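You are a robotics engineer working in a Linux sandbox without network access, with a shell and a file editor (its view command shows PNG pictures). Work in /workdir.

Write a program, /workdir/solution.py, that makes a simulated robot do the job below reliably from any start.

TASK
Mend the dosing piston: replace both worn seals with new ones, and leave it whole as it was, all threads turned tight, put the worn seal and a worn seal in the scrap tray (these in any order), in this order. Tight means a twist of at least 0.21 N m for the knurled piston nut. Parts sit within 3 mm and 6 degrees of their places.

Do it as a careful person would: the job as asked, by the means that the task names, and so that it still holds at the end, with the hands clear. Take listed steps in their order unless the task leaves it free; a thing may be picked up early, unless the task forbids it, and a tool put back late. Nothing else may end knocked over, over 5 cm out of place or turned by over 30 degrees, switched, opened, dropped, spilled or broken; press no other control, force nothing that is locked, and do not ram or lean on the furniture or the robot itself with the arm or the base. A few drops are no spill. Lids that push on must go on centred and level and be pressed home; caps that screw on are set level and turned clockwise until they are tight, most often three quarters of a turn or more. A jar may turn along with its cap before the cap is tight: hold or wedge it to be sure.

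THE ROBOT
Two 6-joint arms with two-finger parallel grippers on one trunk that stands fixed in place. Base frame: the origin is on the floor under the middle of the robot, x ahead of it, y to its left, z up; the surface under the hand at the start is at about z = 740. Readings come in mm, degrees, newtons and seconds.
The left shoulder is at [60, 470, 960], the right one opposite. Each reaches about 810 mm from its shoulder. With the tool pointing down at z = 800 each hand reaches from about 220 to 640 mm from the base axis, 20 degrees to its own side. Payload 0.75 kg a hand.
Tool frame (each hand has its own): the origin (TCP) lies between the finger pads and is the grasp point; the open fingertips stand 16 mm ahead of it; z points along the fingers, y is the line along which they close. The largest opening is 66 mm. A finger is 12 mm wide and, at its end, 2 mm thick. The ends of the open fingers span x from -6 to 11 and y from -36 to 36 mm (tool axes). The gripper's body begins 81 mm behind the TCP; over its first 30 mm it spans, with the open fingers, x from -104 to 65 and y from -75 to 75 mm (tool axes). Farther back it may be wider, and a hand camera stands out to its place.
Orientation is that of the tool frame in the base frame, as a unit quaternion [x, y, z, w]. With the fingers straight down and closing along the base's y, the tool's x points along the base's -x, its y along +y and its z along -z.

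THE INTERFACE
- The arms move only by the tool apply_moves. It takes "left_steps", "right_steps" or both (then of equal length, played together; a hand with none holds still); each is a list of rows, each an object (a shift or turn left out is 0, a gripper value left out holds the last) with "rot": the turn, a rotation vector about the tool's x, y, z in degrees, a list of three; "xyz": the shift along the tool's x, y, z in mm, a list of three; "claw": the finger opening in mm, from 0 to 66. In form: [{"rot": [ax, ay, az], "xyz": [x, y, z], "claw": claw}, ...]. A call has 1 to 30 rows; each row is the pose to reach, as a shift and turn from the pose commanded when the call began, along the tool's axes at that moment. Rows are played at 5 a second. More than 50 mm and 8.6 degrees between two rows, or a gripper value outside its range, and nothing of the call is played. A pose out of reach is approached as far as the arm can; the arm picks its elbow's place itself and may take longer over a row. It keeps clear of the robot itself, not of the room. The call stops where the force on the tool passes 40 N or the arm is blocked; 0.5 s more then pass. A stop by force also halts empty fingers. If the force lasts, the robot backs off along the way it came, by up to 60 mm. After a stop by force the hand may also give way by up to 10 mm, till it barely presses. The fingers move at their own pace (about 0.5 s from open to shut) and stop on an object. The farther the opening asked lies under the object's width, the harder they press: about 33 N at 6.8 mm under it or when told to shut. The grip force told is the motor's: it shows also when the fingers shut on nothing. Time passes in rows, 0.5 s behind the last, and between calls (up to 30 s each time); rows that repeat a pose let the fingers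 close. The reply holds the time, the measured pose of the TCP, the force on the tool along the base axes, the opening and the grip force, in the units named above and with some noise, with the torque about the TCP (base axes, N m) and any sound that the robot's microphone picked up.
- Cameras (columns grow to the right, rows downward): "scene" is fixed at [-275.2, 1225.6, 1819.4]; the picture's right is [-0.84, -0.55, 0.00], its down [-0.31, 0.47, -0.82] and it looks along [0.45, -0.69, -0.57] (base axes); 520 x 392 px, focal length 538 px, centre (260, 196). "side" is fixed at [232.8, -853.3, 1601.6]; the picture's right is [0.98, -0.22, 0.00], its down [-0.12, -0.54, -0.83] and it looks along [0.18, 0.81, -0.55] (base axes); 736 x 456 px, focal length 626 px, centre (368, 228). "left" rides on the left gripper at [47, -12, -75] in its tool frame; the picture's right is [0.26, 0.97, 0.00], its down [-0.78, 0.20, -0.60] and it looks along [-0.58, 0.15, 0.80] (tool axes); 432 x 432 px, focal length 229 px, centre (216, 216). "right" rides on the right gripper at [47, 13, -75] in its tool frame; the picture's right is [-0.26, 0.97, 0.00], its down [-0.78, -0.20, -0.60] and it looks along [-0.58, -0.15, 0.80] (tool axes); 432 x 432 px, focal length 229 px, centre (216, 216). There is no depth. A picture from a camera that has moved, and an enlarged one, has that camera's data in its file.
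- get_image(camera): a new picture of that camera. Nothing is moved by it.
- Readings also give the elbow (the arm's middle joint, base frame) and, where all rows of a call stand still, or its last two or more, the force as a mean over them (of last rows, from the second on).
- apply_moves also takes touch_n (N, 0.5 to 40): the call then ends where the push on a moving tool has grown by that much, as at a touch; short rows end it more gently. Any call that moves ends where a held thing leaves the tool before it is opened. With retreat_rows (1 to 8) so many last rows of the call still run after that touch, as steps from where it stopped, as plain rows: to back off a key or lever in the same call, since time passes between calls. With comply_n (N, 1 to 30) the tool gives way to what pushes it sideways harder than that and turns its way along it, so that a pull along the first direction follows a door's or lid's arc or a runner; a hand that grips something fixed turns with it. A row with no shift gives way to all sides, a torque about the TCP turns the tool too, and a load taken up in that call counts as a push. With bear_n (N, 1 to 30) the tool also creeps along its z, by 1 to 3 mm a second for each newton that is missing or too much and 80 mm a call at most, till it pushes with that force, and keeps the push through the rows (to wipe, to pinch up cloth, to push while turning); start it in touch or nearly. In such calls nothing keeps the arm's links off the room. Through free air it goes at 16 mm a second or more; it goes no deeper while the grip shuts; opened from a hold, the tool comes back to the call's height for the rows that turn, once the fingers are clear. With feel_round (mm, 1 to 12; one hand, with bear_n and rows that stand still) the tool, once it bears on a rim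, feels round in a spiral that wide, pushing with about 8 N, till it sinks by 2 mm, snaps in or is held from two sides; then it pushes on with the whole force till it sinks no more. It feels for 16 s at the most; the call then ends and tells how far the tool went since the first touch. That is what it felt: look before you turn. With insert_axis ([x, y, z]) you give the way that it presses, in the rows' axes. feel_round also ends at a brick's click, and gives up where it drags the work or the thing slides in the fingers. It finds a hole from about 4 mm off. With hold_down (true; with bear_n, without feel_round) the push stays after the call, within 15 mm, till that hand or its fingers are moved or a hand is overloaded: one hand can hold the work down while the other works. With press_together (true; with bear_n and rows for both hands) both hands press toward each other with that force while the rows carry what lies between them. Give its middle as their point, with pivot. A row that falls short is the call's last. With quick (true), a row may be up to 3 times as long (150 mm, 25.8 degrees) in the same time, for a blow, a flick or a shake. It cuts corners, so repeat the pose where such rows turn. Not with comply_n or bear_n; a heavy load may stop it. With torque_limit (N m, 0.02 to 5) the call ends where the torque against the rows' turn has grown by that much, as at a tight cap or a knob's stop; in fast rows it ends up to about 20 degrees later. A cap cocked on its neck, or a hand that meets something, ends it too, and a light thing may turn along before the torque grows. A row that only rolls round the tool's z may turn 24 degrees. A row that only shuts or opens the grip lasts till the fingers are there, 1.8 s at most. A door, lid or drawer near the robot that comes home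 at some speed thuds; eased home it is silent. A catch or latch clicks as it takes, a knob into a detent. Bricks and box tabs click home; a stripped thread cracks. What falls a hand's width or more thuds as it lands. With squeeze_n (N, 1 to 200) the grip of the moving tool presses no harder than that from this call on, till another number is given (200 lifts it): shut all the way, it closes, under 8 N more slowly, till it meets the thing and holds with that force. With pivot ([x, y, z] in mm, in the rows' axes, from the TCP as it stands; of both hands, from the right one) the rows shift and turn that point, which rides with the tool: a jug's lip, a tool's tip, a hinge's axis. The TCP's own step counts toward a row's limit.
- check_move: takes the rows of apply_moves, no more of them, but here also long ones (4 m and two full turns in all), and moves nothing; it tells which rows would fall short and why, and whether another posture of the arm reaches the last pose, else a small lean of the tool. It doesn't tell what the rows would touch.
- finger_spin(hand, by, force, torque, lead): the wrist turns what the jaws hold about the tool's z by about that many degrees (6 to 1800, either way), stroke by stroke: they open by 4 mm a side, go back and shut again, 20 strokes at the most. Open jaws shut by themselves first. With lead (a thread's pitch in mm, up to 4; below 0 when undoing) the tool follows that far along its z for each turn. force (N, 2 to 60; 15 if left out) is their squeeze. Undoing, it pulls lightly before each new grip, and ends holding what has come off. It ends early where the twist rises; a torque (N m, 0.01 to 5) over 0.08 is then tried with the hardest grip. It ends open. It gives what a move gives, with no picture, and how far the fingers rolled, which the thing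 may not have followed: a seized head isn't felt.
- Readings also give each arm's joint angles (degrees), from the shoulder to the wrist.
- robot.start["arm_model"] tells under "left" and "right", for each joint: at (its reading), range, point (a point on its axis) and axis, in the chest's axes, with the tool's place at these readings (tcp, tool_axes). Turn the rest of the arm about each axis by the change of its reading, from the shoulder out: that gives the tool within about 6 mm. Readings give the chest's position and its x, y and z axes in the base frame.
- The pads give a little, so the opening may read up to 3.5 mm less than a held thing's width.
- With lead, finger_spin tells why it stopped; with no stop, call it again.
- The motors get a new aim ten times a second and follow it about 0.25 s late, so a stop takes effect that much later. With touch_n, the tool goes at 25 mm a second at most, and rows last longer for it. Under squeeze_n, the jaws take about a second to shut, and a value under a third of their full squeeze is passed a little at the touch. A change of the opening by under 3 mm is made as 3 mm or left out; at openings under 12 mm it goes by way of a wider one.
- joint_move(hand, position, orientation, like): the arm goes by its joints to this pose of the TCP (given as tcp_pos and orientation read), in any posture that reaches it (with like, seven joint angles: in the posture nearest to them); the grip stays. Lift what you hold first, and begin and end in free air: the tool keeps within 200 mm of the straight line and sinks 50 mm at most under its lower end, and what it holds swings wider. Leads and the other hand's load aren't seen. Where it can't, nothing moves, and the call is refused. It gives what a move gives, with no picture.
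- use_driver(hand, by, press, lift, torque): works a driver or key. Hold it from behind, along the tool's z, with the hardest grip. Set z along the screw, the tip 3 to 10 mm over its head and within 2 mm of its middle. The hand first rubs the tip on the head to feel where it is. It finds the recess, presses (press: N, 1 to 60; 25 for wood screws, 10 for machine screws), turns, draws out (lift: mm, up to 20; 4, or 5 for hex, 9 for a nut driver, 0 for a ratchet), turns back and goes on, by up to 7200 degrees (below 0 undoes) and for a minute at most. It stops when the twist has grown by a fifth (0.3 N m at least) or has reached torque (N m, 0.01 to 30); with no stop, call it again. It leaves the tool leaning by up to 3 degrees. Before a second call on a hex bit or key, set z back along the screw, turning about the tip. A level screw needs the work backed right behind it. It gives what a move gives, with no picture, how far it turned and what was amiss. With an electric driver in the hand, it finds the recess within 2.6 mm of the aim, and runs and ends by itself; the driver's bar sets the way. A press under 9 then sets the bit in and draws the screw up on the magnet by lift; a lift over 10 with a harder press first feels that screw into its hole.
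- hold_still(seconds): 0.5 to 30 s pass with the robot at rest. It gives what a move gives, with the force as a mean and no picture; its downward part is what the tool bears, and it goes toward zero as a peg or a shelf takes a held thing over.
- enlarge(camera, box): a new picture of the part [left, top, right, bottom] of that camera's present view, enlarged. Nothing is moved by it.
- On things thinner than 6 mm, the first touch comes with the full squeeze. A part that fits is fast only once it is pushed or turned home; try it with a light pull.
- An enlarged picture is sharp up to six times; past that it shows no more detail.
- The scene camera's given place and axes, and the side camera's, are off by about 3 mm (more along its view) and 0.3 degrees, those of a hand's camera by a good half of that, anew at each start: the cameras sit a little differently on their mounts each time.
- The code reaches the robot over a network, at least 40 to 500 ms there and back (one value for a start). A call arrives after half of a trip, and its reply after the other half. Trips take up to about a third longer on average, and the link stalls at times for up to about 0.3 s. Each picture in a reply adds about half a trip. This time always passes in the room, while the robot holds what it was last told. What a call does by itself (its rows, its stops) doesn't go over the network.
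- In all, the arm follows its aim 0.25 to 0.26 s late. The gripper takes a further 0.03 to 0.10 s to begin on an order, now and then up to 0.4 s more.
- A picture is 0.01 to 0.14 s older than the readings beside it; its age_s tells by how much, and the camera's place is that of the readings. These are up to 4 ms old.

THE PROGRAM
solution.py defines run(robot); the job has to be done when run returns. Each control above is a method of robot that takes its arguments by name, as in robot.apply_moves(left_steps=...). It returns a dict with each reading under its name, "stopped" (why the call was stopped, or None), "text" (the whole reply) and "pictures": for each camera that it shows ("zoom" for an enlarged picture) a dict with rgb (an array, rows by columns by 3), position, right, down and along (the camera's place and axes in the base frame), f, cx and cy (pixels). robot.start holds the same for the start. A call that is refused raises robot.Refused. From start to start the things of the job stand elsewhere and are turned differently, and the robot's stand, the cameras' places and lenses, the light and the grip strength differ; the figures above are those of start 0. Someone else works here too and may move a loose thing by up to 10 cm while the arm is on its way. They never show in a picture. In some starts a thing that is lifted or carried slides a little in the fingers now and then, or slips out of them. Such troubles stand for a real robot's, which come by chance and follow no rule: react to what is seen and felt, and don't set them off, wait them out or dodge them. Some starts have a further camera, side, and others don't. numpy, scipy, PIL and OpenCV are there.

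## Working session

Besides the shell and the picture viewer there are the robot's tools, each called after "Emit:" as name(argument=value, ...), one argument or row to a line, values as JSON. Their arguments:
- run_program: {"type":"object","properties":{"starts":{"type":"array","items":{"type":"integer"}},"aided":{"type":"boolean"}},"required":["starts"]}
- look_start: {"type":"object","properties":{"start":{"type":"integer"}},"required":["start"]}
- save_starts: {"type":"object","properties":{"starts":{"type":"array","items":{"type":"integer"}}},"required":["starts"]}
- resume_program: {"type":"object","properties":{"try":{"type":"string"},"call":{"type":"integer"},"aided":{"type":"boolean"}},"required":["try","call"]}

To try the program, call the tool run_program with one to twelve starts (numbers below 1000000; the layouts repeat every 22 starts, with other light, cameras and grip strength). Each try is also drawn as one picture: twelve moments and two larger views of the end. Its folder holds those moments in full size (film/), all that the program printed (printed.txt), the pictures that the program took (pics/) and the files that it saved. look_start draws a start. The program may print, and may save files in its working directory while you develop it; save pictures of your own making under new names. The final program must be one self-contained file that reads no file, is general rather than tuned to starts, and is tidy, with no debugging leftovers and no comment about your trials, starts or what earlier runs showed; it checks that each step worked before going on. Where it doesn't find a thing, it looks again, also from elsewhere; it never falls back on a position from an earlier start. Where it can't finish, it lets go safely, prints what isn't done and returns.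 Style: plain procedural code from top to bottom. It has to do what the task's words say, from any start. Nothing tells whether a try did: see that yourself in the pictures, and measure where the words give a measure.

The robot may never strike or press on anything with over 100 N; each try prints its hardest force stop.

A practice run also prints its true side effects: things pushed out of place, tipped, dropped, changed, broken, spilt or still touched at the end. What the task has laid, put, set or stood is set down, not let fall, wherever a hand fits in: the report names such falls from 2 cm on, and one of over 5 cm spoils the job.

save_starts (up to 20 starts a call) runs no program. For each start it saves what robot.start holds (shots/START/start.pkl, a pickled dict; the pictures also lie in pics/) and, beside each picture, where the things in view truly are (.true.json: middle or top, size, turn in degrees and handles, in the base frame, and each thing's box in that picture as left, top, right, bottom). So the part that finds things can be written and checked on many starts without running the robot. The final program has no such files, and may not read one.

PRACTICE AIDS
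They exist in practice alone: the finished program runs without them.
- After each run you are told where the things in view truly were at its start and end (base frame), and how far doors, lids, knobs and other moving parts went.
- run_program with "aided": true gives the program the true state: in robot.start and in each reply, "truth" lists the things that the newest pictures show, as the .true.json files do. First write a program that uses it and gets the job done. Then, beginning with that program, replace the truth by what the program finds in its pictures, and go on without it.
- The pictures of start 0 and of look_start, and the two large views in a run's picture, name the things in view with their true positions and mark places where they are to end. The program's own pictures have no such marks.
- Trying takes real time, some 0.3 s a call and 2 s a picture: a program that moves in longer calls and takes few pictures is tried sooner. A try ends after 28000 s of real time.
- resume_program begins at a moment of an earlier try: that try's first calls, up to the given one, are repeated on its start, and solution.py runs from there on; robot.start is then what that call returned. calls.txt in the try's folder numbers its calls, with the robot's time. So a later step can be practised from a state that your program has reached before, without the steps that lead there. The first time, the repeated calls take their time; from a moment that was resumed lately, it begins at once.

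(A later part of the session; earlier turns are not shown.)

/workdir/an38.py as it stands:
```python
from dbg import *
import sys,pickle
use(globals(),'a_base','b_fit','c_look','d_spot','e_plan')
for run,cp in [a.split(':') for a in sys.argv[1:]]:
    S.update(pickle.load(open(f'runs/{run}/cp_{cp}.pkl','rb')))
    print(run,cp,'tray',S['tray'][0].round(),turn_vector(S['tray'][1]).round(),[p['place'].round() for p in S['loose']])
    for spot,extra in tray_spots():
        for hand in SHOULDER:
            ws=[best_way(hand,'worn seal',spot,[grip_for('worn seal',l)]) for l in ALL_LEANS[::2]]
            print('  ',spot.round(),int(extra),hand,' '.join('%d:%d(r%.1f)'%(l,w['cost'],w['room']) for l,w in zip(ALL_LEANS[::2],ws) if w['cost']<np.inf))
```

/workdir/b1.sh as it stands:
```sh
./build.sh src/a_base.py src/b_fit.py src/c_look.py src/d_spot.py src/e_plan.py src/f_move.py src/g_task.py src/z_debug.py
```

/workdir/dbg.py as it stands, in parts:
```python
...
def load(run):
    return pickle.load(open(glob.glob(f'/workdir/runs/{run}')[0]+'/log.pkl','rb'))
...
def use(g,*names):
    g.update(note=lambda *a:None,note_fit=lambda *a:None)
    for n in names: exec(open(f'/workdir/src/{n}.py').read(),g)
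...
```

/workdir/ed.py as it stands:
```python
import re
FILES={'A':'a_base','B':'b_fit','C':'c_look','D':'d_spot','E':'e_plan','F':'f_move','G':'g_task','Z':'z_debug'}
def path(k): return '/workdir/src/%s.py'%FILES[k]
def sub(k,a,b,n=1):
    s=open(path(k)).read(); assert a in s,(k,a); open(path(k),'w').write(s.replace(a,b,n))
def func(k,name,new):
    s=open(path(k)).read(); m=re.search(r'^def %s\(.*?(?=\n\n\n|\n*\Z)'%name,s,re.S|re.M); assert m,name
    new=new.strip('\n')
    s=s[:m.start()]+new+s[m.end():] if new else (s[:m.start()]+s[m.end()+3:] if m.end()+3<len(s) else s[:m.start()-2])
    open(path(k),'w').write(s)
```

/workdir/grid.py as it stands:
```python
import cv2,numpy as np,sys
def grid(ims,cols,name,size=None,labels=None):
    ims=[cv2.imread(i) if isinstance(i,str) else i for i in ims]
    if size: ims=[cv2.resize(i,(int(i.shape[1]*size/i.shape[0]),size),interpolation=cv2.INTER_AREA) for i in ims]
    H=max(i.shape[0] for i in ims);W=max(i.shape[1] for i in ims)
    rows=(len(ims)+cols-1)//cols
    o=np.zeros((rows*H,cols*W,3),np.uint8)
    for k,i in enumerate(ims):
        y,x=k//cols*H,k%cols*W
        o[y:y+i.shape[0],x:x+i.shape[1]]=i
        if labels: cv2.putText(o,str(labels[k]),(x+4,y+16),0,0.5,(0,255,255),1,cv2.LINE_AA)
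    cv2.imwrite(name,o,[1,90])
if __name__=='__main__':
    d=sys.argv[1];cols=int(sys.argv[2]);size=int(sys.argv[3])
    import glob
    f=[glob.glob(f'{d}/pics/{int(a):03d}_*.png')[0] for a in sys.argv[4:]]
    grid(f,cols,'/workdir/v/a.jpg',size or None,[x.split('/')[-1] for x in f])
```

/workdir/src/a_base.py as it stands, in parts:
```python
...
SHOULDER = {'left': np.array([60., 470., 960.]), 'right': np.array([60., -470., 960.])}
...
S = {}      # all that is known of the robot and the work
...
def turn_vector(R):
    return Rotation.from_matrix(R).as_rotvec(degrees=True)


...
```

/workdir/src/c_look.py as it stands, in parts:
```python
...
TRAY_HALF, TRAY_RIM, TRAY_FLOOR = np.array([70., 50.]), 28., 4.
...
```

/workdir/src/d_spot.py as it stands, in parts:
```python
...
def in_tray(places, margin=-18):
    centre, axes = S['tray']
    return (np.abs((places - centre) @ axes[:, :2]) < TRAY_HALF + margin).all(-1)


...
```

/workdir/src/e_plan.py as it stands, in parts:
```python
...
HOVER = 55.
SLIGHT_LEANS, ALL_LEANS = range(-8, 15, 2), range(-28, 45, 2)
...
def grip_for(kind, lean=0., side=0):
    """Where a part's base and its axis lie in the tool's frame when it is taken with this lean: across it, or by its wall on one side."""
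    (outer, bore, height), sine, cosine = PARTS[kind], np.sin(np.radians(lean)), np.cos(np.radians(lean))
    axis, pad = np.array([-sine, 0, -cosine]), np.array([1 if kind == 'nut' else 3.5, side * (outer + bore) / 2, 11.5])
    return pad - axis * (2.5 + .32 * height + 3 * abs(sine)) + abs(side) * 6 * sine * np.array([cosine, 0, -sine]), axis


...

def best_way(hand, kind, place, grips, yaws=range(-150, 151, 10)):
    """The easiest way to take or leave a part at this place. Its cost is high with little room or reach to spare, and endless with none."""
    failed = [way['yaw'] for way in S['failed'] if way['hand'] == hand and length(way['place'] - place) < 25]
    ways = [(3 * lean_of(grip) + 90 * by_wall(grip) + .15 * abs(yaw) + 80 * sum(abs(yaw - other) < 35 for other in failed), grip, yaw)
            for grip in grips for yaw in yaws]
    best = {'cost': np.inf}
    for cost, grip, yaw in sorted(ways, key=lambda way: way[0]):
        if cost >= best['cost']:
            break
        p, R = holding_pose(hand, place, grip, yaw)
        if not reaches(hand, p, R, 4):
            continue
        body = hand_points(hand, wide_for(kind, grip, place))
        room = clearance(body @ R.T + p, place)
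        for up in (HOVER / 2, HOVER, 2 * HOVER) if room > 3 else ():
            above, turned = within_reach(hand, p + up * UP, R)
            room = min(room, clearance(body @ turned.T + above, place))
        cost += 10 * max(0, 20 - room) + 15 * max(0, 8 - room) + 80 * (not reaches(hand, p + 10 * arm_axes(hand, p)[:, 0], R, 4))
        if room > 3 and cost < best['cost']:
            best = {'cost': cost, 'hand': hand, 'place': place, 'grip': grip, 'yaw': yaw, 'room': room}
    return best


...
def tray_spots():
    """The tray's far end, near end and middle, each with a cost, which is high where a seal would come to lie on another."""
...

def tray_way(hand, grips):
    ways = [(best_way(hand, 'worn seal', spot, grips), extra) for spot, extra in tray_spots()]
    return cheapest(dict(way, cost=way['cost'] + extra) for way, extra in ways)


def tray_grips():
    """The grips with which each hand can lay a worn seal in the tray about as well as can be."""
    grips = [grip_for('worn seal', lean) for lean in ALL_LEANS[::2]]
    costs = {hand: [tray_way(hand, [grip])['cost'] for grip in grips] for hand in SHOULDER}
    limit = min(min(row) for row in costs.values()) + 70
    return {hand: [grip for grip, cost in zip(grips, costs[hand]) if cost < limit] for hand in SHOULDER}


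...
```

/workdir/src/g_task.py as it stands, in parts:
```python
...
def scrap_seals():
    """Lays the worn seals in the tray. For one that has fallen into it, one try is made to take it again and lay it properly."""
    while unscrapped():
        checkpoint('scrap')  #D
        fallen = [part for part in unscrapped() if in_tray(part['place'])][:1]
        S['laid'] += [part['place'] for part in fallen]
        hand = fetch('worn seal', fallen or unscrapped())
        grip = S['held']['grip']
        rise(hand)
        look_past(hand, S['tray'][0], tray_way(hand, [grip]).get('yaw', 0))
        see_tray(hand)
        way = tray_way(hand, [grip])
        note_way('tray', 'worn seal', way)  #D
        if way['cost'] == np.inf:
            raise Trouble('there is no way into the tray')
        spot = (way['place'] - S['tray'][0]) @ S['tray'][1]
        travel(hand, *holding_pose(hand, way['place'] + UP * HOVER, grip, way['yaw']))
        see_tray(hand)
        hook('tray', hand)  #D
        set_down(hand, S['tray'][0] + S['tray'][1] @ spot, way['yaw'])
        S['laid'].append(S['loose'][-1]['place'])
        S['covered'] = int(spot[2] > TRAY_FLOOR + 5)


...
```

```bash
cd /workdir; ls runs/044_start425/*.pkl runs/045_start425/*.pkl; python3 an38.py 044_start425:496 045_start425:524 2>&1 | cut -c1-400; grep -n "TRAY_" src/b_fit.py src/c_look.py src/d_spot.py | head -20
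```

```text
runs/044_start425/cp_106.pkl
runs/044_start425/cp_128.pkl
runs/044_start425/cp_150.pkl
runs/044_start425/cp_171.pkl
runs/044_start425/cp_194.pkl
runs/044_start425/cp_198.pkl
runs/044_start425/cp_21.pkl
runs/044_start425/cp_234.pkl
runs/044_start425/cp_270.pkl
runs/044_start425/cp_313.pkl
runs/044_start425/cp_347.pkl
runs/044_start425/cp_382.pkl
runs/044_start425/cp_496.pkl
runs/044_start425/cp_527.pkl
runs/044_start425/cp_637.pkl
runs/044_start425/cp_825.pkl
runs/044_start425/cp_859.pkl
runs/044_start425/log.pkl
runs/045_start425/cp_496.pkl
runs/045_start425/cp_524.pkl
runs/045_start425/log.pkl
044_start425 496 tray [518.  -9. 740.] [  0.   0. 130.] [array([245., -62., 740.]), array([395.,  -9., 740.])]
   [536. -30. 744.] 0 left 
   [536. -30. 744.] 0 right -28:345(r3.3) -24:402(r3.7) 28:289(r4.8) 32:315(r4.2) 36:343(r3.5)
   [500.  12. 744.] 50 left 16:333(r4.6) 20:268(r4.5) 24:306(r3.4)
   [500.  12. 744.] 50 right 24:368(r4.3) 28:285(r4.9) 32:314(r4.2) 36:340(r3.6) 40:362(r3.2)
   [518.  -9. 744.] 400 left 24:386(r3.4)
   [518.  -9. 744.] 400 right -28:333(r3.7) -24:354(r5.6) 24:140(r13.2) 28:170(r11.5) 32:200(r9.7) 36:239(r7.5) 40:362(r3.2)
045_start425 524 tray [521. -10. 740.] [ -0.   0. 131.] [array([395.,  -9., 740.]), array([522.,  -8., 744.])]
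   [539. -31. 755.] 643 left 32:325(r6.8) 36:258(r6.8) 40:301(r5.5) 44:343(r4.3)
   [539. -31. 755.] 643 right 36:423(r3.7)
   [503.  11. 755.] 637 left -28:315(r4.4) -24:319(r3.8) -20:323(r3.2) 16:240(r8.7) 20:182(r7.9) 24:217(r7.0) 28:234(r6.8) 32:247(r6.7) 36:260(r6.7) 40:347(r3.8) 44:363(r3.7)
   [503.  11. 755.] 637 right 
   [521. -10. 755.] 510 left -28:391(r4.6) 24:297(r7.0) 28:233(r6.8) 32:246(r6.8) 36:259(r6.7) 40:301(r5.5) 44:356(r4.1)
   [521. -10. 755.] 510 right -28:225(r8.1) -24:282(r9.2) 24:165(r18.6) 28:114(r17.0) 32:144(r15.2) 36:189(r12.0) 40:224(r9.8) 44:245(r8.9)
src/c_look.py:14:TRAY_HALF, TRAY_RIM, TRAY_FLOOR = np.array([70., 50.]), 28., 4.
src/c_look.py:61:    (x, y), z = TRAY_HALF, TRAY_RIM - 1.5
src/d_spot.py:120:    cells = map_cells(TRAY_RIM - 3)
src/d_spot.py:126:        shape = (np.abs(patch @ axes[:, :2]) < TRAY_HALF).all(-1)
src/d_spot.py:129:            best = (cover.max(), (cells[cover > cover.max() - .003].mean(0) - UP * (TRAY_RIM - 3), axes))
src/d_spot.py:136:    return (np.abs((places - centre) @ axes[:, :2]) < TRAY_HALF + margin).all(-1)
src/d_spot.py:155:    off_table[in_tray(places)], places[in_tray(places), 2] = 0, places[0, 0, 2] + TRAY_FLOOR
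```

```bash
cd /workdir; cat > an39.py <<'E'
from dbg import *
import sys,pickle
use(globals(),'a_base','b_fit','c_look','d_spot','e_plan')
for run,cp in [a.split(':') for a in sys.argv[1:]]:
    S.update(pickle.load(open(f'runs/{run}/cp_{cp}.pkl','rb')))
    S['loose']=[p for p in S['loose'] if not in_tray(p['place'])]
    c,ax=S['tray']
    print(run,cp,'tray',c.round(),turn_vector(ax).round(), S['leaflet'][0].round())
    for hand in SHOULDER:
      print(hand)
      for across in (-16,-8,0,8,16):
        row=[]
        for along in (-34,-28,-22,-14,0,14,22,28,34):
            spot=c+ax@[along,across,TRAY_FLOOR]
            w=best_way(hand,'worn seal',spot,[grip_for('worn seal',l) for l in ALL_LEANS[::2]])
            row.append('%4d/%4.1f/%3d'%(w['cost'],w['room'],np.degrees(np.arcsin(-w['grip'][1][0]))) if w['cost']<np.inf else '      -      ')
        print('%4d'%across,' '.join(row))
E
time python3 an39.py 044_start425:496
```

```text
044_start425 496 tray [518.  -9. 740.] [  0.   0. 130.] [ 520. -280.  815.]
left
 -16       -             -             -        456/ 3.2/ 44  341/ 4.2/ 39  327/ 3.8/ 32       -             -             -      
  -8  366/ 3.0/ 39  365/ 3.0/ 39  364/ 3.1/ 39  314/ 4.2/ 32  305/ 4.1/ 28  271/ 5.5/ 28  304/ 4.1/ 28  305/ 3.1/ 20       -      
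   0       -             -             -             -        386/ 3.4/ 24  306/ 3.4/ 24  267/ 4.5/ 20  268/ 4.5/ 20  254/ 4.6/ 16
   8  435/ 3.0/ 36  435/ 3.0/ 36  355/ 3.0/ 36  341/ 3.1/ 32  315/ 4.2/ 32  260/ 6.0/ 28  291/ 4.7/ 28  295/ 3.5/ 20       -      
  16       -             -             -             -             -        398/ 4.2/ 32       -             -             -      
right
 -16  417/ 4.3/ 39  290/ 5.7/ 36  224/ 8.8/ 36  169/13.0/ 32  146/15.0/ 32  168/12.9/ 32  201/ 9.8/ 32  263/ 6.8/ 36  334/ 4.4/ 39
  -8  427/ 3.5/ 36  286/ 5.3/ 32  225/ 7.8/ 32  170/11.7/ 28  135/15.0/ 28  170/11.5/ 28  224/ 7.8/ 32  283/ 5.4/ 32  347/ 3.4/ 36
   0       -        289/ 4.8/ 28  236/ 6.8/ 28  164/10.9/ 24  140/13.2/ 24  181/10.3/ 28  233/ 6.9/ 28  285/ 4.9/ 28       -      
   8       -        343/ 3.0/ 32  246/ 5.9/ 24  184/ 8.9/ 24  175/ 9.8/ 24  187/ 8.5/ 24  253/ 5.6/ 24       -             -      
  16       -             -        264/ 4.7/ 20  179/ 8.0/ 20  192/ 7.6/ 20  218/ 7.0/ 24  263/ 4.7/ 20       -             -      
real	0m8.513s
user	0m8.606s
sys	0m0.051s
```

```bash
cd /workdir; python3 - <<'E'
from ed import *
sub('E','''def best_way(hand, kind, place, grips, yaws=range(-150, 151, 10)):''','''def best_way(hand, kind, place, grips, yaws=range(-150, 151, 10), least=3):''')
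sub('E','''(HOVER / 2, HOVER, 2 * HOVER) if room > 3 else ():''','''(HOVER / 2, HOVER, 2 * HOVER) if room > least else ():''')
sub('E','''        if room > 3 and cost < best['cost']:''','''        if room > least and cost < best['cost']:''')
sub('E','''def tray_way(hand, grips):
    ways = [(best_way(hand, 'worn seal', spot, grips), extra) for spot, extra in tray_spots()]''','''def tray_way(hand, grip, least=0):
    ways = [(best_way(hand, 'worn seal', spot, [grip], least=least), extra) for spot, extra in tray_spots()]''')
sub('E','''tray_way(hand, [grip])['cost'] for grip in grips]''','''tray_way(hand, grip, 3)['cost'] for grip in grips]''')
sub('G','''tray_way(hand, [grip]).get('yaw', 0))''','''tray_way(hand, grip).get('yaw', 0))''')
sub('G','''        way = tray_way(hand, [grip])''','''        way = tray_way(hand, grip)''')
E
grep -n "tray_way" src/*.py; bash b1.sh; cat resume.txt; echo "044_start425 496" > resume.txt; cat src/z_debug.py | sed -n 1,46p
```

```text
src/e_plan.py:123:def tray_way(hand, grip, least=0):
src/e_plan.py:131:    costs = {hand: [tray_way(hand, grip, 3)['cost'] for grip in grips] for hand in SHOULDER}
src/g_task.py:431:        look_past(hand, S['tray'][0], tray_way(hand, grip).get('yaw', 0))
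src/g_task.py:433:        way = tray_way(hand, grip)
044_start425 496
import pickle as _pickle, os as _os, time as _time
np.set_printoptions(precision=2, suppress=True, linewidth=220)
LOG, MOVES, FITS, SURVEYS, BASE, T0 = [], [], [], [], [0], _time.time()
OUT = open('log.txt', 'w')
class Early(Exception): pass
def stop_early():
    if _os.path.exists('/workdir/early'): raise Early()
def note(*a):
    print('%4d %6.1f' % (len(LOG) + BASE[0], S['reading']['clock']), *[round(float(x), 2) if isinstance(x, float) else x for x in a], file=OUT, flush=True)
def record(control, arguments, reply):
    pics = {c: dict(p, rgb=cv2.imencode('.png', p['rgb'])[1]) for c, p in reply.get('pictures', {}).items()}
    LOG.append((control, arguments, {a: b for a, b in reply.items() if a != 'pictures'}, pics, {a: b for a, b in S['reading'].items() if a not in ('pictures', 'truth')}))
    if 'heard' in reply.get('text', ''):
        note('HEARD', [t for t in reply['text'].split('\n') if 'heard' in t])
def note_move(hand, p, q, heading, last):
    MOVES.append((len(LOG), hand, p, q, heading, last, tool(hand)[0], joints(hand), S['aim'][hand], opening(hand)))
def note_way(what, kind, w):
    note(what.upper(), kind, 'none' if w['cost'] == np.inf else '%s %s cost %d lean %d yaw %d room %d' % (w['hand'], w['place'].round(), w['cost'], -np.degrees(np.arcsin(w['grip'][1][0])), w['yaw'], w['room']))
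def note_survey(pictures, bare, paper):
    SURVEYS.append(dict(n=len(LOG), pictures=[dict(p, rgb=None, mask=cv2.imencode('.png', p['mask'])[1]) for p in pictures], bare=bare, paper=paper,
                        S=_pickle.loads(_pickle.dumps({k: v for k, v in S.items() if k not in ('robot', 'reading', 'camera')})), kinds=loose_kinds()))
def dump():
    note('END real %.0f s, cpu %.0f s' % (_time.time() - T0, _time.process_time()))
    _pickle.dump(dict(log=LOG, moves=MOVES, fits=FITS, surveys=SURVEYS), open('log.pkl', 'wb'))
def note_fit(picture, shape, guess, guess_R, spread, best):
    FITS.append(dict(n=picture.get('n'), cam={k: v for k, v in picture.items() if k not in ('rgb', 'mask')}, mask=cv2.imencode('.png', picture['mask'])[1] if 'mask' in picture else None, shape={k: (v.astype(np.float32) if k == 'edges' else v) for k, v in shape.items()}, guess=(guess, guess_R, spread), best=best))
def checkpoint(name):
    note('CHECKPOINT', name)
    _pickle.dump({k: ({a: b for a, b in v.items() if a != 'pictures'} if k == 'reading' else v) for k, v in S.items() if k != 'robot'}, open('cp_%d.pkl' % (len(LOG) + BASE[0]), 'wb'))
def resumed(robot):
    if robot.start['clock'] < 5: return False
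    f = open('/workdir/resume.txt').read().split()
    S.update(_pickle.load(open('/workdir/runs/%s/cp_%s.pkl' % tuple(f[:2]), 'rb')), robot=robot); BASE[0] = int(f[1])
    return True
HOOKS = open('/workdir/hook.txt').read().split('\n') if _os.path.exists('/workdir/hook.txt') else []
SEEN_HOOKS = {}
def hook(name, hand):
    SEEN_HOOKS[name] = SEEN_HOOKS.get(name, 0) + 1
    for h in HOOKS:
        f = h.split()
        if f[:2] == [name, str(SEEN_HOOKS[name])]:
            p, R = pose(hand)
            glide(hand, *within_reach(hand, p + np.array(f[2:5], float), turn([float(f[5]), 0, 0]) @ R))
            note('DROP')
            relax(hand, WIDEST, 2)
            relax(hand, 0, 9)
```

Emit:
resume_program(
  try="044_start425",
  call=496,
  aided=true,
)

```text
start 425: the program ran to its end; ended at 738 s after 76 calls; force stops 0; side effects: none; picture: runs/046_start425/film.png
truly, at the start (base frame, mm): new seal middle [321.0, -21.0, 745.0], turned 166.0 degrees; guide ring middle [427.0, -127.0, 834.0], turned -135.0 degrees; new seal middle [356.0, -205.0, 745.0], turned 29.0 degrees; follower plate middle [427.0, -127.0, 858.0], turned -135.0 degrees; knurled piston nut middle [427.0, -127.0, 872.0], turned -135.0 degrees; worn seal middle [427.0, -127.0, 820.0], turned -135.0 degrees; worn seal middle [427.0, -127.0, 847.0], turned -135.0 degrees; scrap top [515.0, -2.0, 744.0], turned -140.0 degrees; scrap tray middle [515.0, -2.0, 754.0], turned -140.0 degrees; knurled coil nut middle [534.0, 163.0, 748.0], turned 45.0 degrees; coil plug middle [579.0, 117.0, 754.0], turned -135.0 degrees; knurled coil nut middle [576.0, 205.0, 748.0], turned 45.0 degrees; bronze silencer middle [652.0, 80.0, 770.0], turned -135.0 degrees; coil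 plug middle [622.0, 159.0, 754.0], turned -135.0 degrees; white spares box left side middle [217.0, -309.0, 741.0], turned to -0.0 degrees (shut 90.0, open 0.0); white spares box left front ear middle [152.0, -244.0, 741.0], turned to -0.0 degrees (shut 90.0, open 0.0)
truly, at the end (base frame, mm): new seal middle [427.0, -127.0, 847.0], turned -166.0 degrees; guide ring middle [427.0, -127.0, 834.0], turned -139.0 degrees; new seal middle [428.0, -127.0, 820.0], turned 60.0 degrees; follower plate middle [428.0, -127.0, 858.0], turned -131.0 degrees; knurled piston nut middle [427.0, -127.0, 871.0], turned -99.0 degrees; worn seal middle [501.0, 21.0, 749.0], turned -36.0 degrees; worn seal middle [537.0, -26.0, 749.0], turned 146.0 degrees; scrap top [517.0, -3.0, 744.0], turned -140.0 degrees; white spares box lid middle [268.0, -512.0, 741.0], turned to -0.0 degrees (shut 90.0, open 0.0); white spares box back wall middle [207.0, -450.0, 741.0], turned to -0.0 degrees (shut 90.0, open 0.0); white spares box left lid wing middle [338.0, -446.0, 741.0], turned to 0.0 degrees (shut 90.0, open 0.0); white spares box left back ear middle [282.0, -374.0, 741.0], turned to 0.0 degrees (shut 90.0, open 0.0); white spares box lid flap middle [326.0, -570.0, 741.0], turned to 0.0 degrees (shut 90.0, open 0.0); white spares box right lid wing middle [202.0, -582.0, 741.0], turned to 0.0 degrees (shut 90.0, open 0.0); white spares box middle [141.0, -385.0, 741.0], turned -135.0 degrees; white spares box left side middle [217.0, -309.0, 741.0], turned to -0.0 degrees (shut 90.0, open 0.0)
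truly, parts that move: white spares box left side turns from 90 (shut) to 0 (open) degrees: -0 at the start, -0 to -0 on the way, -0 at the end; white spares box left front ear turns from 90 (shut) to 0 (open) degrees: -0 at the start, -0 to -0 on the way, -0 at the end; white spares box left back ear turns from 90 (shut) to 0 (open) degrees: 0 at the start, 0 to 0 on the way, 0 at the end; white spares box back wall turns from 90 (shut) to 0 (open) degrees: -0 at the start, -0 to -0 on the way, -0 at the end; white spares box lid turns from 90 (shut) to 0 (open) degrees: -0 at the start, -0 to -0 on the way, -0 at the end; white spares box left lid wing turns from 90 (shut) to 0 (open) degrees: 0 at the start, 0 to 0 on the way, 0 at the end; white spares box right lid wing turns from 90 (shut) to 0 (open) degrees: 0 at the start, 0 to 0 on the way, 0 at the end; white spares box lid flap turns from 90 (shut) to 0 (open) degrees: 0 at the start, 0 to 0 on the way, 0 at the end
The piston is mended and the worn seals are in the scrap tray.
```

View /workdir/runs/046_start425/film.png

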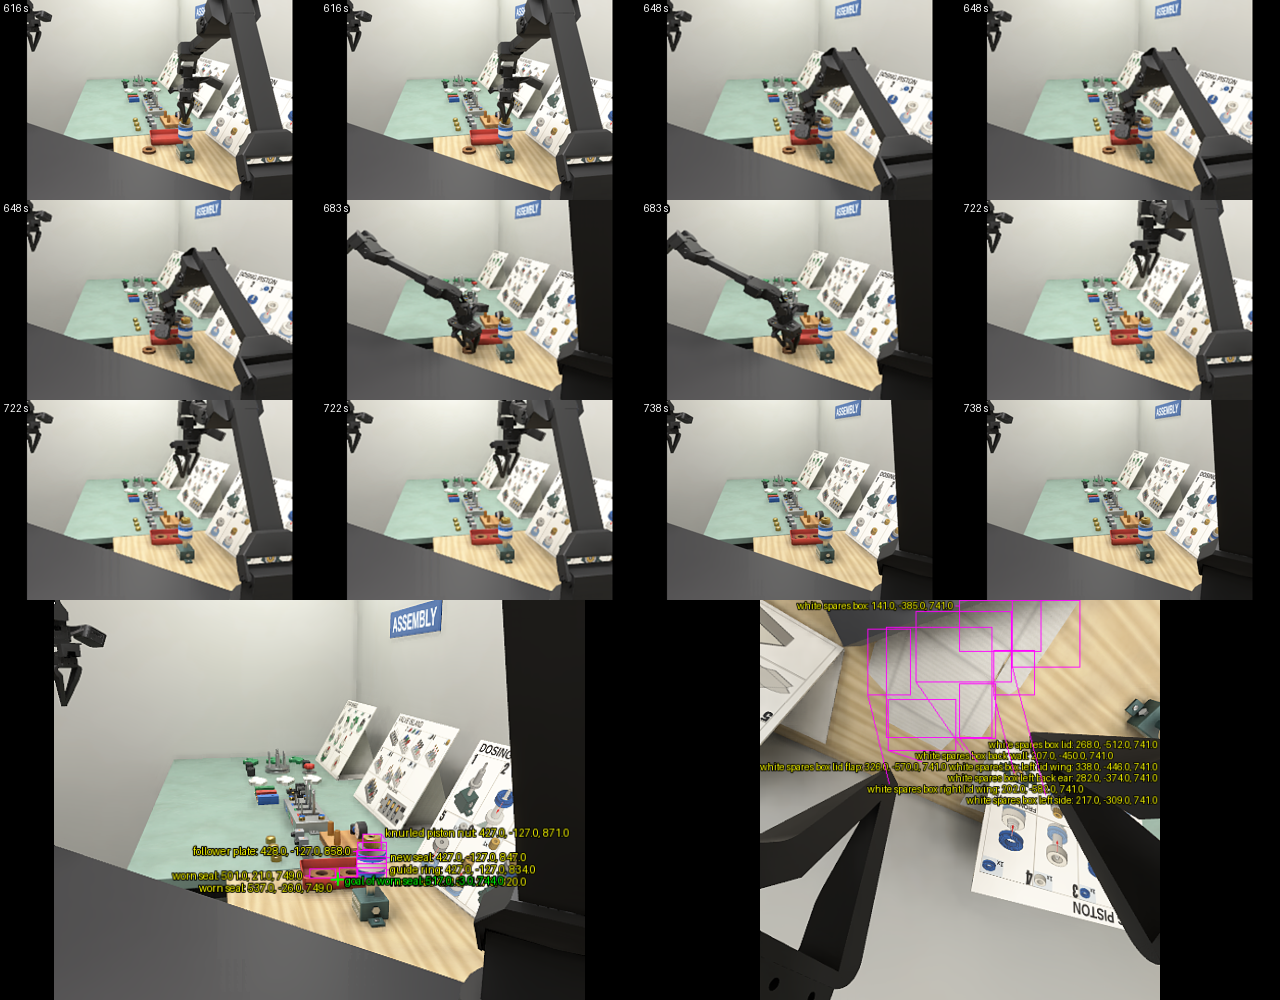

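```bash
cd /workdir; grep "PICK\|TRAY\|TROUBLE" runs/046_start425/log.txt; ls hook.txt early 2>&1; python3 final.py; wc -l solution.py; grep -n "#D\|#F\|note(\|open(\|pickle\|truth" solution.py | head; cp solution.py bak/final_047.py; cp -r src bak/src_047
```

```text
 496  616.7 PICK worn seal right [245. -62. 740.] cost 86 lean -28 yaw -20 room 27
 509  639.1 TRAY worn seal right [539. -31. 744.] cost 365 lean -28 yaw 150 room 2
 521  651.5 PICK worn seal left [395.  -9. 740.] cost 113 lean 16 yaw 40 room 24
 546  688.0 TRAY worn seal left [503.   8. 744.] cost 377 lean 16 yaw 0 room 4
ls: cannot access 'hook.txt': No such file or directory
ls: cannot access 'early': No such file or directory
undefined set() unused {'_', 'run'}
1595 lines, longest 152
1595 solution.py
```

Emit:
run_program(
  starts=[500,501,502,503,504,505,506,507,508,509,510,513],
  aided=false,
)

```text
start 500: the program ran to its end; ended at 991 s after 656 calls; force stops 0; side effects: none; picture: runs/047_start500/film.png
truly, at the start (base frame, mm): new seal middle [297.0, -35.0, 745.0], turned 140.0 degrees; guide ring middle [442.0, 13.0, 834.0], turned -90.0 degrees; new seal middle [483.0, -130.0, 745.0], turned 101.0 degrees; follower plate middle [442.0, 13.0, 858.0], turned -90.0 degrees; knurled piston nut middle [442.0, 13.0, 872.0], turned -90.0 degrees; worn seal middle [442.0, 13.0, 820.0], turned -90.0 degrees; worn seal middle [442.0, 13.0, 847.0], turned -90.0 degrees; scrap top [445.0, 146.0, 744.0], turned -78.0 degrees; scrap tray middle [445.0, 146.0, 754.0], turned -78.0 degrees; coil plug middle [377.0, 293.0, 754.0], turned -90.0 degrees; knurled coil nut middle [312.0, 293.0, 748.0], turned 90.0 degrees; bronze silencer middle [454.0, 317.0,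 770.0], turned -90.0 degrees; coil plug middle [377.0, 353.0, 754.0], turned -90.0 degrees; knurled coil nut middle [312.0, 353.0, 748.0], turned 90.0 degrees; pressure gauge middle [510.0, 317.0, 778.0], turned -90.0 degrees; white spares box left front ear middle [330.0, -265.0, 741.0], turned to -0.0 degrees (shut 90.0, open 0.0)
truly, at the end (base frame, mm): new seal middle [442.0, 13.0, 847.0], turned -135.0 degrees; guide ring middle [442.0, 13.0, 834.0], turned 142.0 degrees; new seal middle [442.0, 12.0, 820.0], turned 64.0 degrees; follower plate middle [442.0, 13.0, 858.0], turned -90.0 degrees; knurled piston nut middle [442.0, 13.0, 872.0], turned -23.0 degrees; worn seal middle [478.0, 150.0, 749.0], turned -27.0 degrees; worn seal middle [419.0, 137.0, 749.0], turned -54.0 degrees; scrap top [447.0, 144.0, 744.0], turned -78.0 degrees; white spares box right front ear middle [330.0, -480.0, 741.0], turned to -0.0 degrees (shut 90.0, open 0.0); knurled coil nut middle [312.0, 413.0, 748.0], turned 90.0 degrees; seal tin middle [322.0, -583.0, 750.0], turned -78.0 degrees; white spares box inner wall middle [273.0, -372.0, 741.0], turned to -0.0 degrees (shut 90.0, open 0.0); white spares box wall top middle [301.0, -372.0, 741.0], turned to -0.0 degrees (shut 90.0, open 0.0); coil plug middle [377.0, 413.0, 754.0], turned -90.0 degrees; white spares box front wall middle [330.0, -372.0, 741.0], turned to -0.0 degrees (shut 90.0, open 0.0); knurled coil nut middle [312.0, 353.0, 748.0], turned 90.0 degrees
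truly, parts that move: white spares box left front ear turns from 90 (shut) to 0 (open) degrees: -0 at the start, -0 to -0 on the way, -0 at the end; white spares box right front ear turns from 90 (shut) to 0 (open) degrees: -0 at the start, -0 to -0 on the way, -0 at the end; white spares box inner wall turns from 90 (shut) to 0 (open) degrees: -0 at the start, -0 to -0 on the way, -0 at the end; white spares box left side turns from 90 (shut) to 0 (open) degrees: -0 at the start, -0 to -0 on the way, -0 at the end; white spares box left back ear turns from 90 (shut) to 0 (open) degrees: 0 at the start, 0 to 0 on the way, 0 at the end; white spares box wall top turns from 90 (shut) to 0 (open) degrees: -0 at the start, -0 to -0 on the way, -0 at the end; white spares box front wall turns from 90 (shut) to 0 (open) degrees: -0 at the start, -0 to -0 on the way, -0 at the end; white spares box left lid wing turns from 90 (shut) to 0 (open) degrees: 0 at the start, 0 to 0 on the way, 0 at the end
Trouble: the guide ring slipped out of the fingers. Taking stock again.
The nut is tight with 0.37 N m.
The piston is mended and the worn seals are in the scrap tray.

start 501: the program ran to its end; ended at 988 s after 704 calls; force stops 0; side effects: none; picture: runs/047_start501/film.png
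truly, at the start (base frame, mm): new seal middle [442.0, -18.0, 745.0], turned 173.0 degrees; guide ring middle [492.0, 163.0, 834.0], turned -90.0 degrees; new seal middle [571.0, 96.0, 745.0], turned -57.0 degrees; follower plate middle [492.0, 163.0, 858.0], turned -90.0 degrees; knurled piston nut middle [492.0, 163.0, 872.0], turned -90.0 degrees; worn seal middle [492.0, 163.0, 820.0], turned -90.0 degrees; worn seal middle [492.0, 163.0, 847.0], turned -90.0 degrees; scrap top [529.0, 278.0, 744.0], turned -121.0 degrees; white spares box left front ear middle [380.0, -115.0, 741.0], turned to -0.0 degrees (shut 90.0, open 0.0); white spares box left side middle [472.0, -115.0, 741.0], turned to -0.0 degrees (shut 90.0, open 0.0); coil plug middle [427.0, 443.0, 754.0], turned -90.0 degrees; bronze silencer middle [504.0, 467.0, 770.0], turned -90.0 degrees; white spares box wall top middle [351.0, -222.0, 741.0], turned to -0.0 degrees (shut 90.0, open 0.0); white spares box front wall middle [380.0, -222.0, 741.0], turned to -0.0 degrees (shut 90.0, open 0.0); white spares box inner wall middle [323.0, -222.0, 741.0], turned to -0.0 degrees (shut 90.0, open 0.0); knurled coil nut middle [362.0, 443.0, 748.0], turned 90.0 degrees
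truly, at the end (base frame, mm): new seal middle [492.0, 163.0, 847.0], turned -152.0 degrees; guide ring middle [492.0, 162.0, 834.0], turned -93.0 degrees; new seal middle [492.0, 163.0, 820.0], turned 145.0 degrees; follower plate middle [491.0, 163.0, 858.0], turned -97.0 degrees; knurled piston nut middle [492.0, 162.0, 872.0], turned -93.0 degrees; worn seal middle [504.0, 295.0, 749.0], turned -86.0 degrees; worn seal middle [558.0, 264.0, 749.0], turned -87.0 degrees; scrap top [529.0, 278.0, 744.0], turned -121.0 degrees; knurled coil nut middle [362.0, 443.0, 748.0], turned 90.0 degrees; knurled coil nut middle [362.0, 503.0, 748.0], turned 90.0 degrees; seal tin middle [372.0, -433.0, 750.0], turned -78.0 degrees; knurled coil nut middle [362.0, 563.0, 748.0], turned 90.0 degrees; coil plug middle [427.0, 443.0, 754.0], turned -90.0 degrees; coil plug middle [427.0, 503.0, 754.0], turned -90.0 degrees; coil plug middle [427.0, 563.0, 754.0], turned -90.0 degrees; white spares box right front ear middle [380.0, -330.0, 741.0], turned to -0.0 degrees (shut 90.0, open 0.0)
truly, parts that move: white spares box left front ear turns from 90 (shut) to 0 (open) degrees: -0 at the start, -0 to -0 on the way, -0 at the end; white spares box left side turns from 90 (shut) to 0 (open) degrees: -0 at the start, -0 to -0 on the way, -0 at the end; white spares box wall top turns from 90 (shut) to 0 (open) degrees: -0 at the start, -0 to -0 on the way, -0 at the end; white spares box front wall turns from 90 (shut) to 0 (open) degrees: -0 at the start, -0 to -0 on the way, -0 at the end; white spares box inner wall turns from 90 (shut) to 0 (open) degrees: -0 at the start, -0 to -0 on the way, -0 at the end; white spares box right front ear turns from 90 (shut) to 0 (open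) degrees: -0 at the start, -0 to -0 on the way, -0 at the end; white spares box left back ear turns from 90 (shut) to 0 (open) degrees: 0 at the start, 0 to 0 on the way, 0 at the end; white spares box left lid wing turns from 90 (shut) to 0 (open) degrees: 0 at the start, 0 to 0 on the way, 0 at the end
Trouble: the new seal slipped out of the fingers. Taking stock again.
Trouble: the new seal is not where it was. Taking stock again.
Trouble: the follower plate slipped out of the fingers. Taking stock again.
The nut is tight with 0.40 N m.
The piston is mended and the worn seals are in the scrap tray.

start 502: the program ran to its end; ended at 930 s after 654 calls; force stops 0; side effects: none; picture: runs/047_start502/film.png
truly, at the start (base frame, mm): new seal middle [449.0, 129.0, 745.0], turned -55.0 degrees; guide ring middle [442.0, 13.0, 834.0], turned -90.0 degrees; new seal middle [509.0, -140.0, 745.0], turned -39.0 degrees; follower plate middle [442.0, 13.0, 858.0], turned -90.0 degrees; knurled piston nut middle [442.0, 13.0, 872.0], turned -90.0 degrees; worn seal middle [442.0, 13.0, 820.0], turned -90.0 degrees; worn seal middle [442.0, 13.0, 847.0], turned -90.0 degrees; scrap top [378.0, -144.0, 744.0], turned 76.0 degrees; coil plug middle [377.0, 293.0, 754.0], turned -90.0 degrees; knurled coil nut middle [312.0, 293.0, 748.0], turned 90.0 degrees; bronze silencer middle [454.0, 318.0, 770.0], turned -90.0 degrees; pressure gauge middle [510.0, 318.0, 778.0], turned -90.0 degrees; coil plug middle [377.0, 353.0, 754.0], turned -90.0 degrees; knurled coil nut middle [312.0, 353.0, 748.0], turned 90.0 degrees; scrap tray middle [378.0, -144.0, 754.0], turned 76.0 degrees; bronze silencer middle [454.0, 388.0, 770.0], turned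 -90.0 degrees
truly, at the end (base frame, mm): new seal middle [442.0, 12.0, 847.0], turned -68.0 degrees; guide ring middle [442.0, 12.0, 834.0], turned -91.0 degrees; new seal middle [442.0, 12.0, 820.0], turned 146.0 degrees; follower plate middle [442.0, 13.0, 858.0], turned -63.0 degrees; knurled piston nut middle [442.0, 13.0, 871.0], turned -122.0 degrees; worn seal middle [350.0, -137.0, 749.0], turned 138.0 degrees; worn seal middle [406.0, -149.0, 749.0], turned 162.0 degrees; scrap top [381.0, -141.0, 744.0], turned 76.0 degrees; knurled coil nut middle [312.0, 413.0, 748.0], turned 90.0 degrees; coil plug middle [377.0, 413.0, 754.0], turned -90.0 degrees; white spares box right front ear middle [330.0, -479.0, 741.0], turned to -0.0 degrees (shut 90.0, open 0.0); knurled coil nut middle [312.0, 353.0, 748.0], turned 90.0 degrees; seal tin middle [322.0, -582.0, 750.0], turned -78.0 degrees; white spares box inner wall middle [273.0, -372.0, 741.0], turned to -0.0 degrees (shut 90.0, open 0.0); white spares box wall top middle [301.0, -372.0, 741.0], turned to -0.0 degrees (shut 90.0, open 0.0); coil plug middle [377.0, 353.0, 754.0], turned -90.0 degrees
truly, parts that move: white spares box right front ear turns from 90 (shut) to 0 (open) degrees: -0 at the start, -0 to -0 on the way, -0 at the end; white spares box left side turns from 90 (shut) to 0 (open) degrees: -0 at the start, -0 to -0 on the way, -0 at the end; white spares box left back ear turns from 90 (shut) to 0 (open) degrees: 0 at the start, 0 to 0 on the way, 0 at the end; white spares box left front ear turns from 90 (shut) to 0 (open) degrees: -0 at the start, -0 to -0 on the way, -0 at the end; white spares box front wall turns from 90 (shut) to 0 (open) degrees: -0 at the start, -0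 to -0 on the way, -0 at the end; white spares box wall top turns from 90 (shut) to 0 (open) degrees: -0 at the start, -0 to -0 on the way, -0 at the end; white spares box inner wall turns from 90 (shut) to 0 (open) degrees: -0 at the start, -0 to -0 on the way, -0 at the end; white spares box right side turns from 90 (shut) to 0 (open) degrees: -0 at the start, -0 to -0 on the way, -0 at the end
Trouble: the new seal slipped out of the fingers. Taking stock again.
The nut is tight with 0.38 N m.
The piston is mended and the worn seals are in the scrap tray.

start 503: the program ran to its end; ended at 882 s after 568 calls; force stops 0; side effects: none; picture: runs/047_start503/film.png
truly, at the start (base frame, mm): new seal middle [528.0, 32.0, 745.0], turned 67.0 degrees; guide ring middle [492.0, 213.0, 834.0], turned -90.0 degrees; new seal middle [585.0, 143.0, 745.0], turned -121.0 degrees; follower plate middle [492.0, 213.0, 858.0], turned -90.0 degrees; knurled piston nut middle [492.0, 213.0, 872.0], turned -90.0 degrees; worn seal middle [492.0, 213.0, 820.0], turned -90.0 degrees; worn seal middle [492.0, 213.0, 847.0], turned -90.0 degrees; scrap top [358.0, 276.0, 744.0], turned 60.0 degrees; knurled coil nut middle [362.0, 493.0, 748.0], turned 90.0 degrees; coil plug middle [427.0, 493.0, 754.0], turned -90.0 degrees; scrap tray middle [358.0, 276.0, 754.0], turned 60.0 degrees; knurled coil nut middle [362.0, 553.0, 748.0], turned 90.0 degrees; bronze silencer middle [504.0, 517.0, 770.0], turned -90.0 degrees; coil plug middle [427.0, 553.0, 754.0], turned -90.0 degrees; white spares box left front ear middle [380.0, -65.0, 741.0], turned to -0.0 degrees (shut 90.0, open 0.0); pressure gauge middle [560.0, 517.0, 778.0], turned -90.0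 degrees
truly, at the end (base frame, mm): new seal middle [492.0, 213.0, 820.0], turned 78.0 degrees; guide ring middle [492.0, 212.0, 834.0], turned -92.0 degrees; new seal middle [492.0, 213.0, 847.0], turned -144.0 degrees; follower plate middle [492.0, 212.0, 858.0], turned -94.0 degrees; knurled piston nut middle [492.0, 212.0, 871.0], turned -57.0 degrees; worn seal middle [337.0, 284.0, 749.0], turned -56.0 degrees; worn seal middle [387.0, 256.0, 749.0], turned 127.0 degrees; scrap top [362.0, 268.0, 744.0], turned 60.0 degrees; knurled coil nut middle [362.0, 493.0, 748.0], turned 90.0 degrees; knurled coil nut middle [362.0, 553.0, 748.0], turned 90.0 degrees; seal tin middle [372.0, -383.0, 750.0], turned -78.0 degrees; coil plug middle [427.0, 493.0, 754.0], turned -90.0 degrees; knurled coil nut middle [362.0, 613.0, 748.0], turned 90.0 degrees; coil plug middle [427.0, 553.0, 754.0], turned -90.0 degrees; coil plug middle [427.0, 613.0, 754.0], turned -90.0 degrees; bronze silencer middle [504.0, 517.0, 770.0], turned -90.0 degrees
truly, parts that move: white spares box left front ear turns from 90 (shut) to 0 (open) degrees: -0 at the start, -0 to -0 on the way, -0 at the end; white spares box left side turns from 90 (shut) to 0 (open) degrees: -0 at the start, -0 to -0 on the way, -0 at the end; white spares box left back ear turns from 90 (shut) to 0 (open) degrees: 0 at the start, 0 to 0 on the way, 0 at the end; white spares box left lid wing turns from 90 (shut) to 0 (open) degrees: 0 at the start, 0 to 0 on the way, 0 at the end; white spares box front wall turns from 90 (shut) to 0 (open) degrees: -0 at the start, -0 to -0 on the way, -0 at the end; white spares box wall top turns from 90 (shut) to 0 (open) degrees: -0 at the start, -0 to -0 on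 the way, -0 at the end; white spares box back wall turns from 90 (shut) to 0 (open) degrees: -0 at the start, -0 to -0 on the way, -0 at the end; white spares box inner wall turns from 90 (shut) to 0 (open) degrees: -0 at the start, -0 to -0 on the way, -0 at the end
The nut is tight with 0.45 N m.
The piston is mended and the worn seals are in the scrap tray.

start 504: the program ran to its end; ended at 902 s after 587 calls; force stops 0; side effects: none; picture: runs/047_start504/film.png
truly, at the start (base frame, mm): new seal middle [275.0, 129.0, 745.0], turned -109.0 degrees; guide ring middle [442.0, 113.0, 834.0], turned -90.0 degrees; new seal middle [458.0, -6.0, 745.0], turned -84.0 degrees; follower plate middle [442.0, 113.0, 858.0], turned -90.0 degrees; knurled piston nut middle [442.0, 113.0, 872.0], turned -90.0 degrees; worn seal middle [442.0, 113.0, 820.0], turned -90.0 degrees; worn seal middle [442.0, 113.0, 847.0], turned -90.0 degrees; scrap top [450.0, 254.0, 744.0], turned -87.0 degrees; white spares box left front ear middle [330.0, -165.0, 741.0], turned to -0.0 degrees (shut 90.0, open 0.0); white spares box left side middle [422.0, -165.0, 741.0], turned to -0.0 degrees (shut 90.0, open 0.0); white spares box inner wall middle [273.0, -272.0, 741.0], turned to -0.0 degrees (shut 90.0, open 0.0); white spares box wall top middle [301.0, -272.0, 741.0], turned to -0.0 degrees (shut 90.0, open 0.0); white spares box front wall middle [330.0, -272.0, 741.0], turned to -0.0 degrees (shut 90.0, open 0.0); white spares box left back ear middle [514.0, -166.0, 741.0], turned to 0.0 degrees (shut 90.0, open 0.0); white spares box middle [422.0, -272.0, 741.0], turned -90.0 degrees; scrap tray middle [450.0, 254.0, 754.0], turned -87.0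 degrees
truly, at the end (base frame, mm): new seal middle [442.0, 113.0, 847.0], turned -97.0 degrees; guide ring middle [442.0, 113.0, 834.0], turned -92.0 degrees; new seal middle [442.0, 113.0, 820.0], turned -80.0 degrees; follower plate middle [442.0, 113.0, 858.0], turned -93.0 degrees; knurled piston nut middle [442.0, 112.0, 872.0], turned -38.0 degrees; worn seal middle [425.0, 252.0, 749.0], turned -116.0 degrees; worn seal middle [480.0, 254.0, 749.0], turned 34.0 degrees; scrap top [452.0, 253.0, 744.0], turned -87.0 degrees; knurled coil nut middle [312.0, 453.0, 748.0], turned 90.0 degrees; knurled coil nut middle [312.0, 513.0, 748.0], turned 90.0 degrees; seal tin middle [322.0, -483.0, 750.0], turned -78.0 degrees; knurled coil nut middle [312.0, 393.0, 748.0], turned 90.0 degrees; coil plug middle [377.0, 453.0, 754.0], turned -90.0 degrees; coil plug middle [377.0, 513.0, 754.0], turned -90.0 degrees; coil plug middle [377.0, 393.0, 754.0], turned -90.0 degrees; white spares box right front ear middle [330.0, -380.0, 741.0], turned to -0.0 degrees (shut 90.0, open 0.0)
truly, parts that move: white spares box left front ear turns from 90 (shut) to 0 (open) degrees: -0 at the start, -0 to -0 on the way, -0 at the end; white spares box left side turns from 90 (shut) to 0 (open) degrees: -0 at the start, -0 to -0 on the way, -0 at the end; white spares box inner wall turns from 90 (shut) to 0 (open) degrees: -0 at the start, -0 to -0 on the way, -0 at the end; white spares box wall top turns from 90 (shut) to 0 (open) degrees: -0 at the start, -0 to -0 on the way, -0 at the end; white spares box front wall turns from 90 (shut) to 0 (open) degrees: -0 at the start, -0 to -0 on the way, -0 at the end; white spares box left back ear turns from 90 (shut) to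 0 (open) degrees: 0 at the start, 0 to 0 on the way, 0 at the end; white spares box right front ear turns from 90 (shut) to 0 (open) degrees: -0 at the start, -0 to -0 on the way, -0 at the end; white spares box right side turns from 90 (shut) to 0 (open) degrees: -0 at the start, -0 to -0 on the way, -0 at the end
The nut is tight with 0.39 N m.
Trouble: the worn seal is not where it was. Taking stock again.
The piston is mended and the worn seals are in the scrap tray.

start 505: the program ran to its end; ended at 730 s after 553 calls; force stops 0; side effects: none; picture: runs/047_start505/film.png
truly, at the start (base frame, mm): new seal middle [464.0, 128.0, 745.0], turned 179.0 degrees; guide ring middle [392.0, 163.0, 834.0], turned -90.0 degrees; new seal middle [454.0, 54.0, 745.0], turned 116.0 degrees; follower plate middle [392.0, 163.0, 858.0], turned -90.0 degrees; knurled piston nut middle [392.0, 163.0, 872.0], turned -90.0 degrees; worn seal middle [392.0, 163.0, 820.0], turned -90.0 degrees; worn seal middle [392.0, 163.0, 847.0], turned -90.0 degrees; scrap top [391.0, 302.0, 744.0], turned -91.0 degrees; white spares box left side middle [372.0, -115.0, 741.0], turned to -0.0 degrees (shut 90.0, open 0.0); white spares box left front ear middle [280.0, -115.0, 741.0], turned to -0.0 degrees (shut 90.0, open 0.0); white spares box left back ear middle [464.0, -115.0, 741.0], turned to 0.0 degrees (shut 90.0, open 0.0); white spares box middle [372.0, -222.0, 741.0], turned -90.0 degrees; white spares box front wall middle [280.0, -222.0, 741.0], turned to -0.0 degrees (shut 90.0, open 0.0); white spares box wall top middle [251.0, -222.0, 741.0], turned to -0.0 degrees (shut 90.0, open 0.0); white spares box back wall middle [465.0, -222.0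, 741.0], turned to -0.0 degrees (shut 90.0, open 0.0); white spares box inner wall middle [223.0, -222.0, 741.0], turned to -0.0 degrees (shut 90.0, open 0.0)
truly, at the end (base frame, mm): new seal middle [392.0, 163.0, 820.0], turned -174.0 degrees; guide ring middle [392.0, 163.0, 834.0], turned -92.0 degrees; new seal middle [392.0, 163.0, 847.0], turned 117.0 degrees; follower plate middle [392.0, 162.0, 858.0], turned -93.0 degrees; knurled piston nut middle [392.0, 163.0, 871.0], turned -67.0 degrees; worn seal middle [421.0, 307.0, 749.0], turned -37.0 degrees; worn seal middle [365.0, 310.0, 749.0], turned -85.0 degrees; scrap top [396.0, 307.0, 744.0], turned -91.0 degrees; knurled coil nut middle [262.0, 443.0, 748.0], turned 90.0 degrees; seal tin middle [272.0, -432.0, 750.0], turned -78.0 degrees; knurled coil nut middle [262.0, 503.0, 748.0], turned 90.0 degrees; coil plug middle [327.0, 443.0, 754.0], turned -90.0 degrees; coil plug middle [327.0, 503.0, 754.0], turned -90.0 degrees; bronze silencer middle [404.0, 468.0, 770.0], turned -90.0 degrees; knurled coil nut middle [262.0, 563.0, 748.0], turned 90.0 degrees; bronze silencer middle [404.0, 538.0, 770.0], turned -90.0 degrees
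truly, parts that move: white spares box left side turns from 90 (shut) to 0 (open) degrees: -0 at the start, -0 to -0 on the way, -0 at the end; white spares box left front ear turns from 90 (shut) to 0 (open) degrees: -0 at the start, -0 to -0 on the way, -0 at the end; white spares box left back ear turns from 90 (shut) to 0 (open) degrees: 0 at the start, 0 to 0 on the way, 0 at the end; white spares box front wall turns from 90 (shut) to 0 (open) degrees: -0 at the start, -0 to -0 on the way, -0 at the end; white spares box wall top turns from 90 (shut) to 0 (open) degrees: -0 at the start, -0 to -0 on the way, -0 at the end; white spares box back wall turns from 90 (shut) to 0 (open) degrees: -0 at the start, -0 to -0 on the way, -0 at the end; white spares box inner wall turns from 90 (shut) to 0 (open) degrees: -0 at the start, -0 to -0 on the way, -0 at the end; white spares box right front ear turns from 90 (shut) to 0 (open) degrees: -0 at the start, -0 to -0 on the way, -0 at the end
The nut is tight with 0.50 N m.
The piston is mended and the worn seals are in the scrap tray.

start 506: the program ran to its end; ended at 1249 s after 926 calls; force stops 0; side effects: none; picture: runs/047_start506/film.png
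truly, at the start (base frame, mm): new seal middle [639.0, 78.0, 745.0], turned -90.0 degrees; guide ring middle [542.0, 163.0, 834.0], turned -90.0 degrees; new seal middle [406.0, 2.0, 745.0], turned 19.0 degrees; follower plate middle [542.0, 163.0, 858.0], turned -90.0 degrees; knurled piston nut middle [542.0, 163.0, 872.0], turned -90.0 degrees; worn seal middle [542.0, 163.0, 820.0], turned -90.0 degrees; worn seal middle [542.0, 163.0, 847.0], turned -90.0 degrees; scrap top [410.0, 182.0, 744.0], turned -119.0 degrees; coil plug middle [477.0, 443.0, 754.0], turned -90.0 degrees; bronze silencer middle [554.0, 468.0, 770.0], turned -90.0 degrees; knurled coil nut middle [412.0, 443.0, 748.0], turned 90.0 degrees; coil plug middle [477.0, 503.0, 754.0], turned -90.0 degrees; pressure gauge middle [610.0, 468.0, 778.0], turned -90.0 degrees; knurled coil nut middle [412.0, 503.0, 748.0], turned 90.0 degrees; bronze silencer middle [554.0, 538.0, 770.0], turned -90.0 degrees; coil plug middle [477.0, 563.0, 754.0], turned -90.0 degrees
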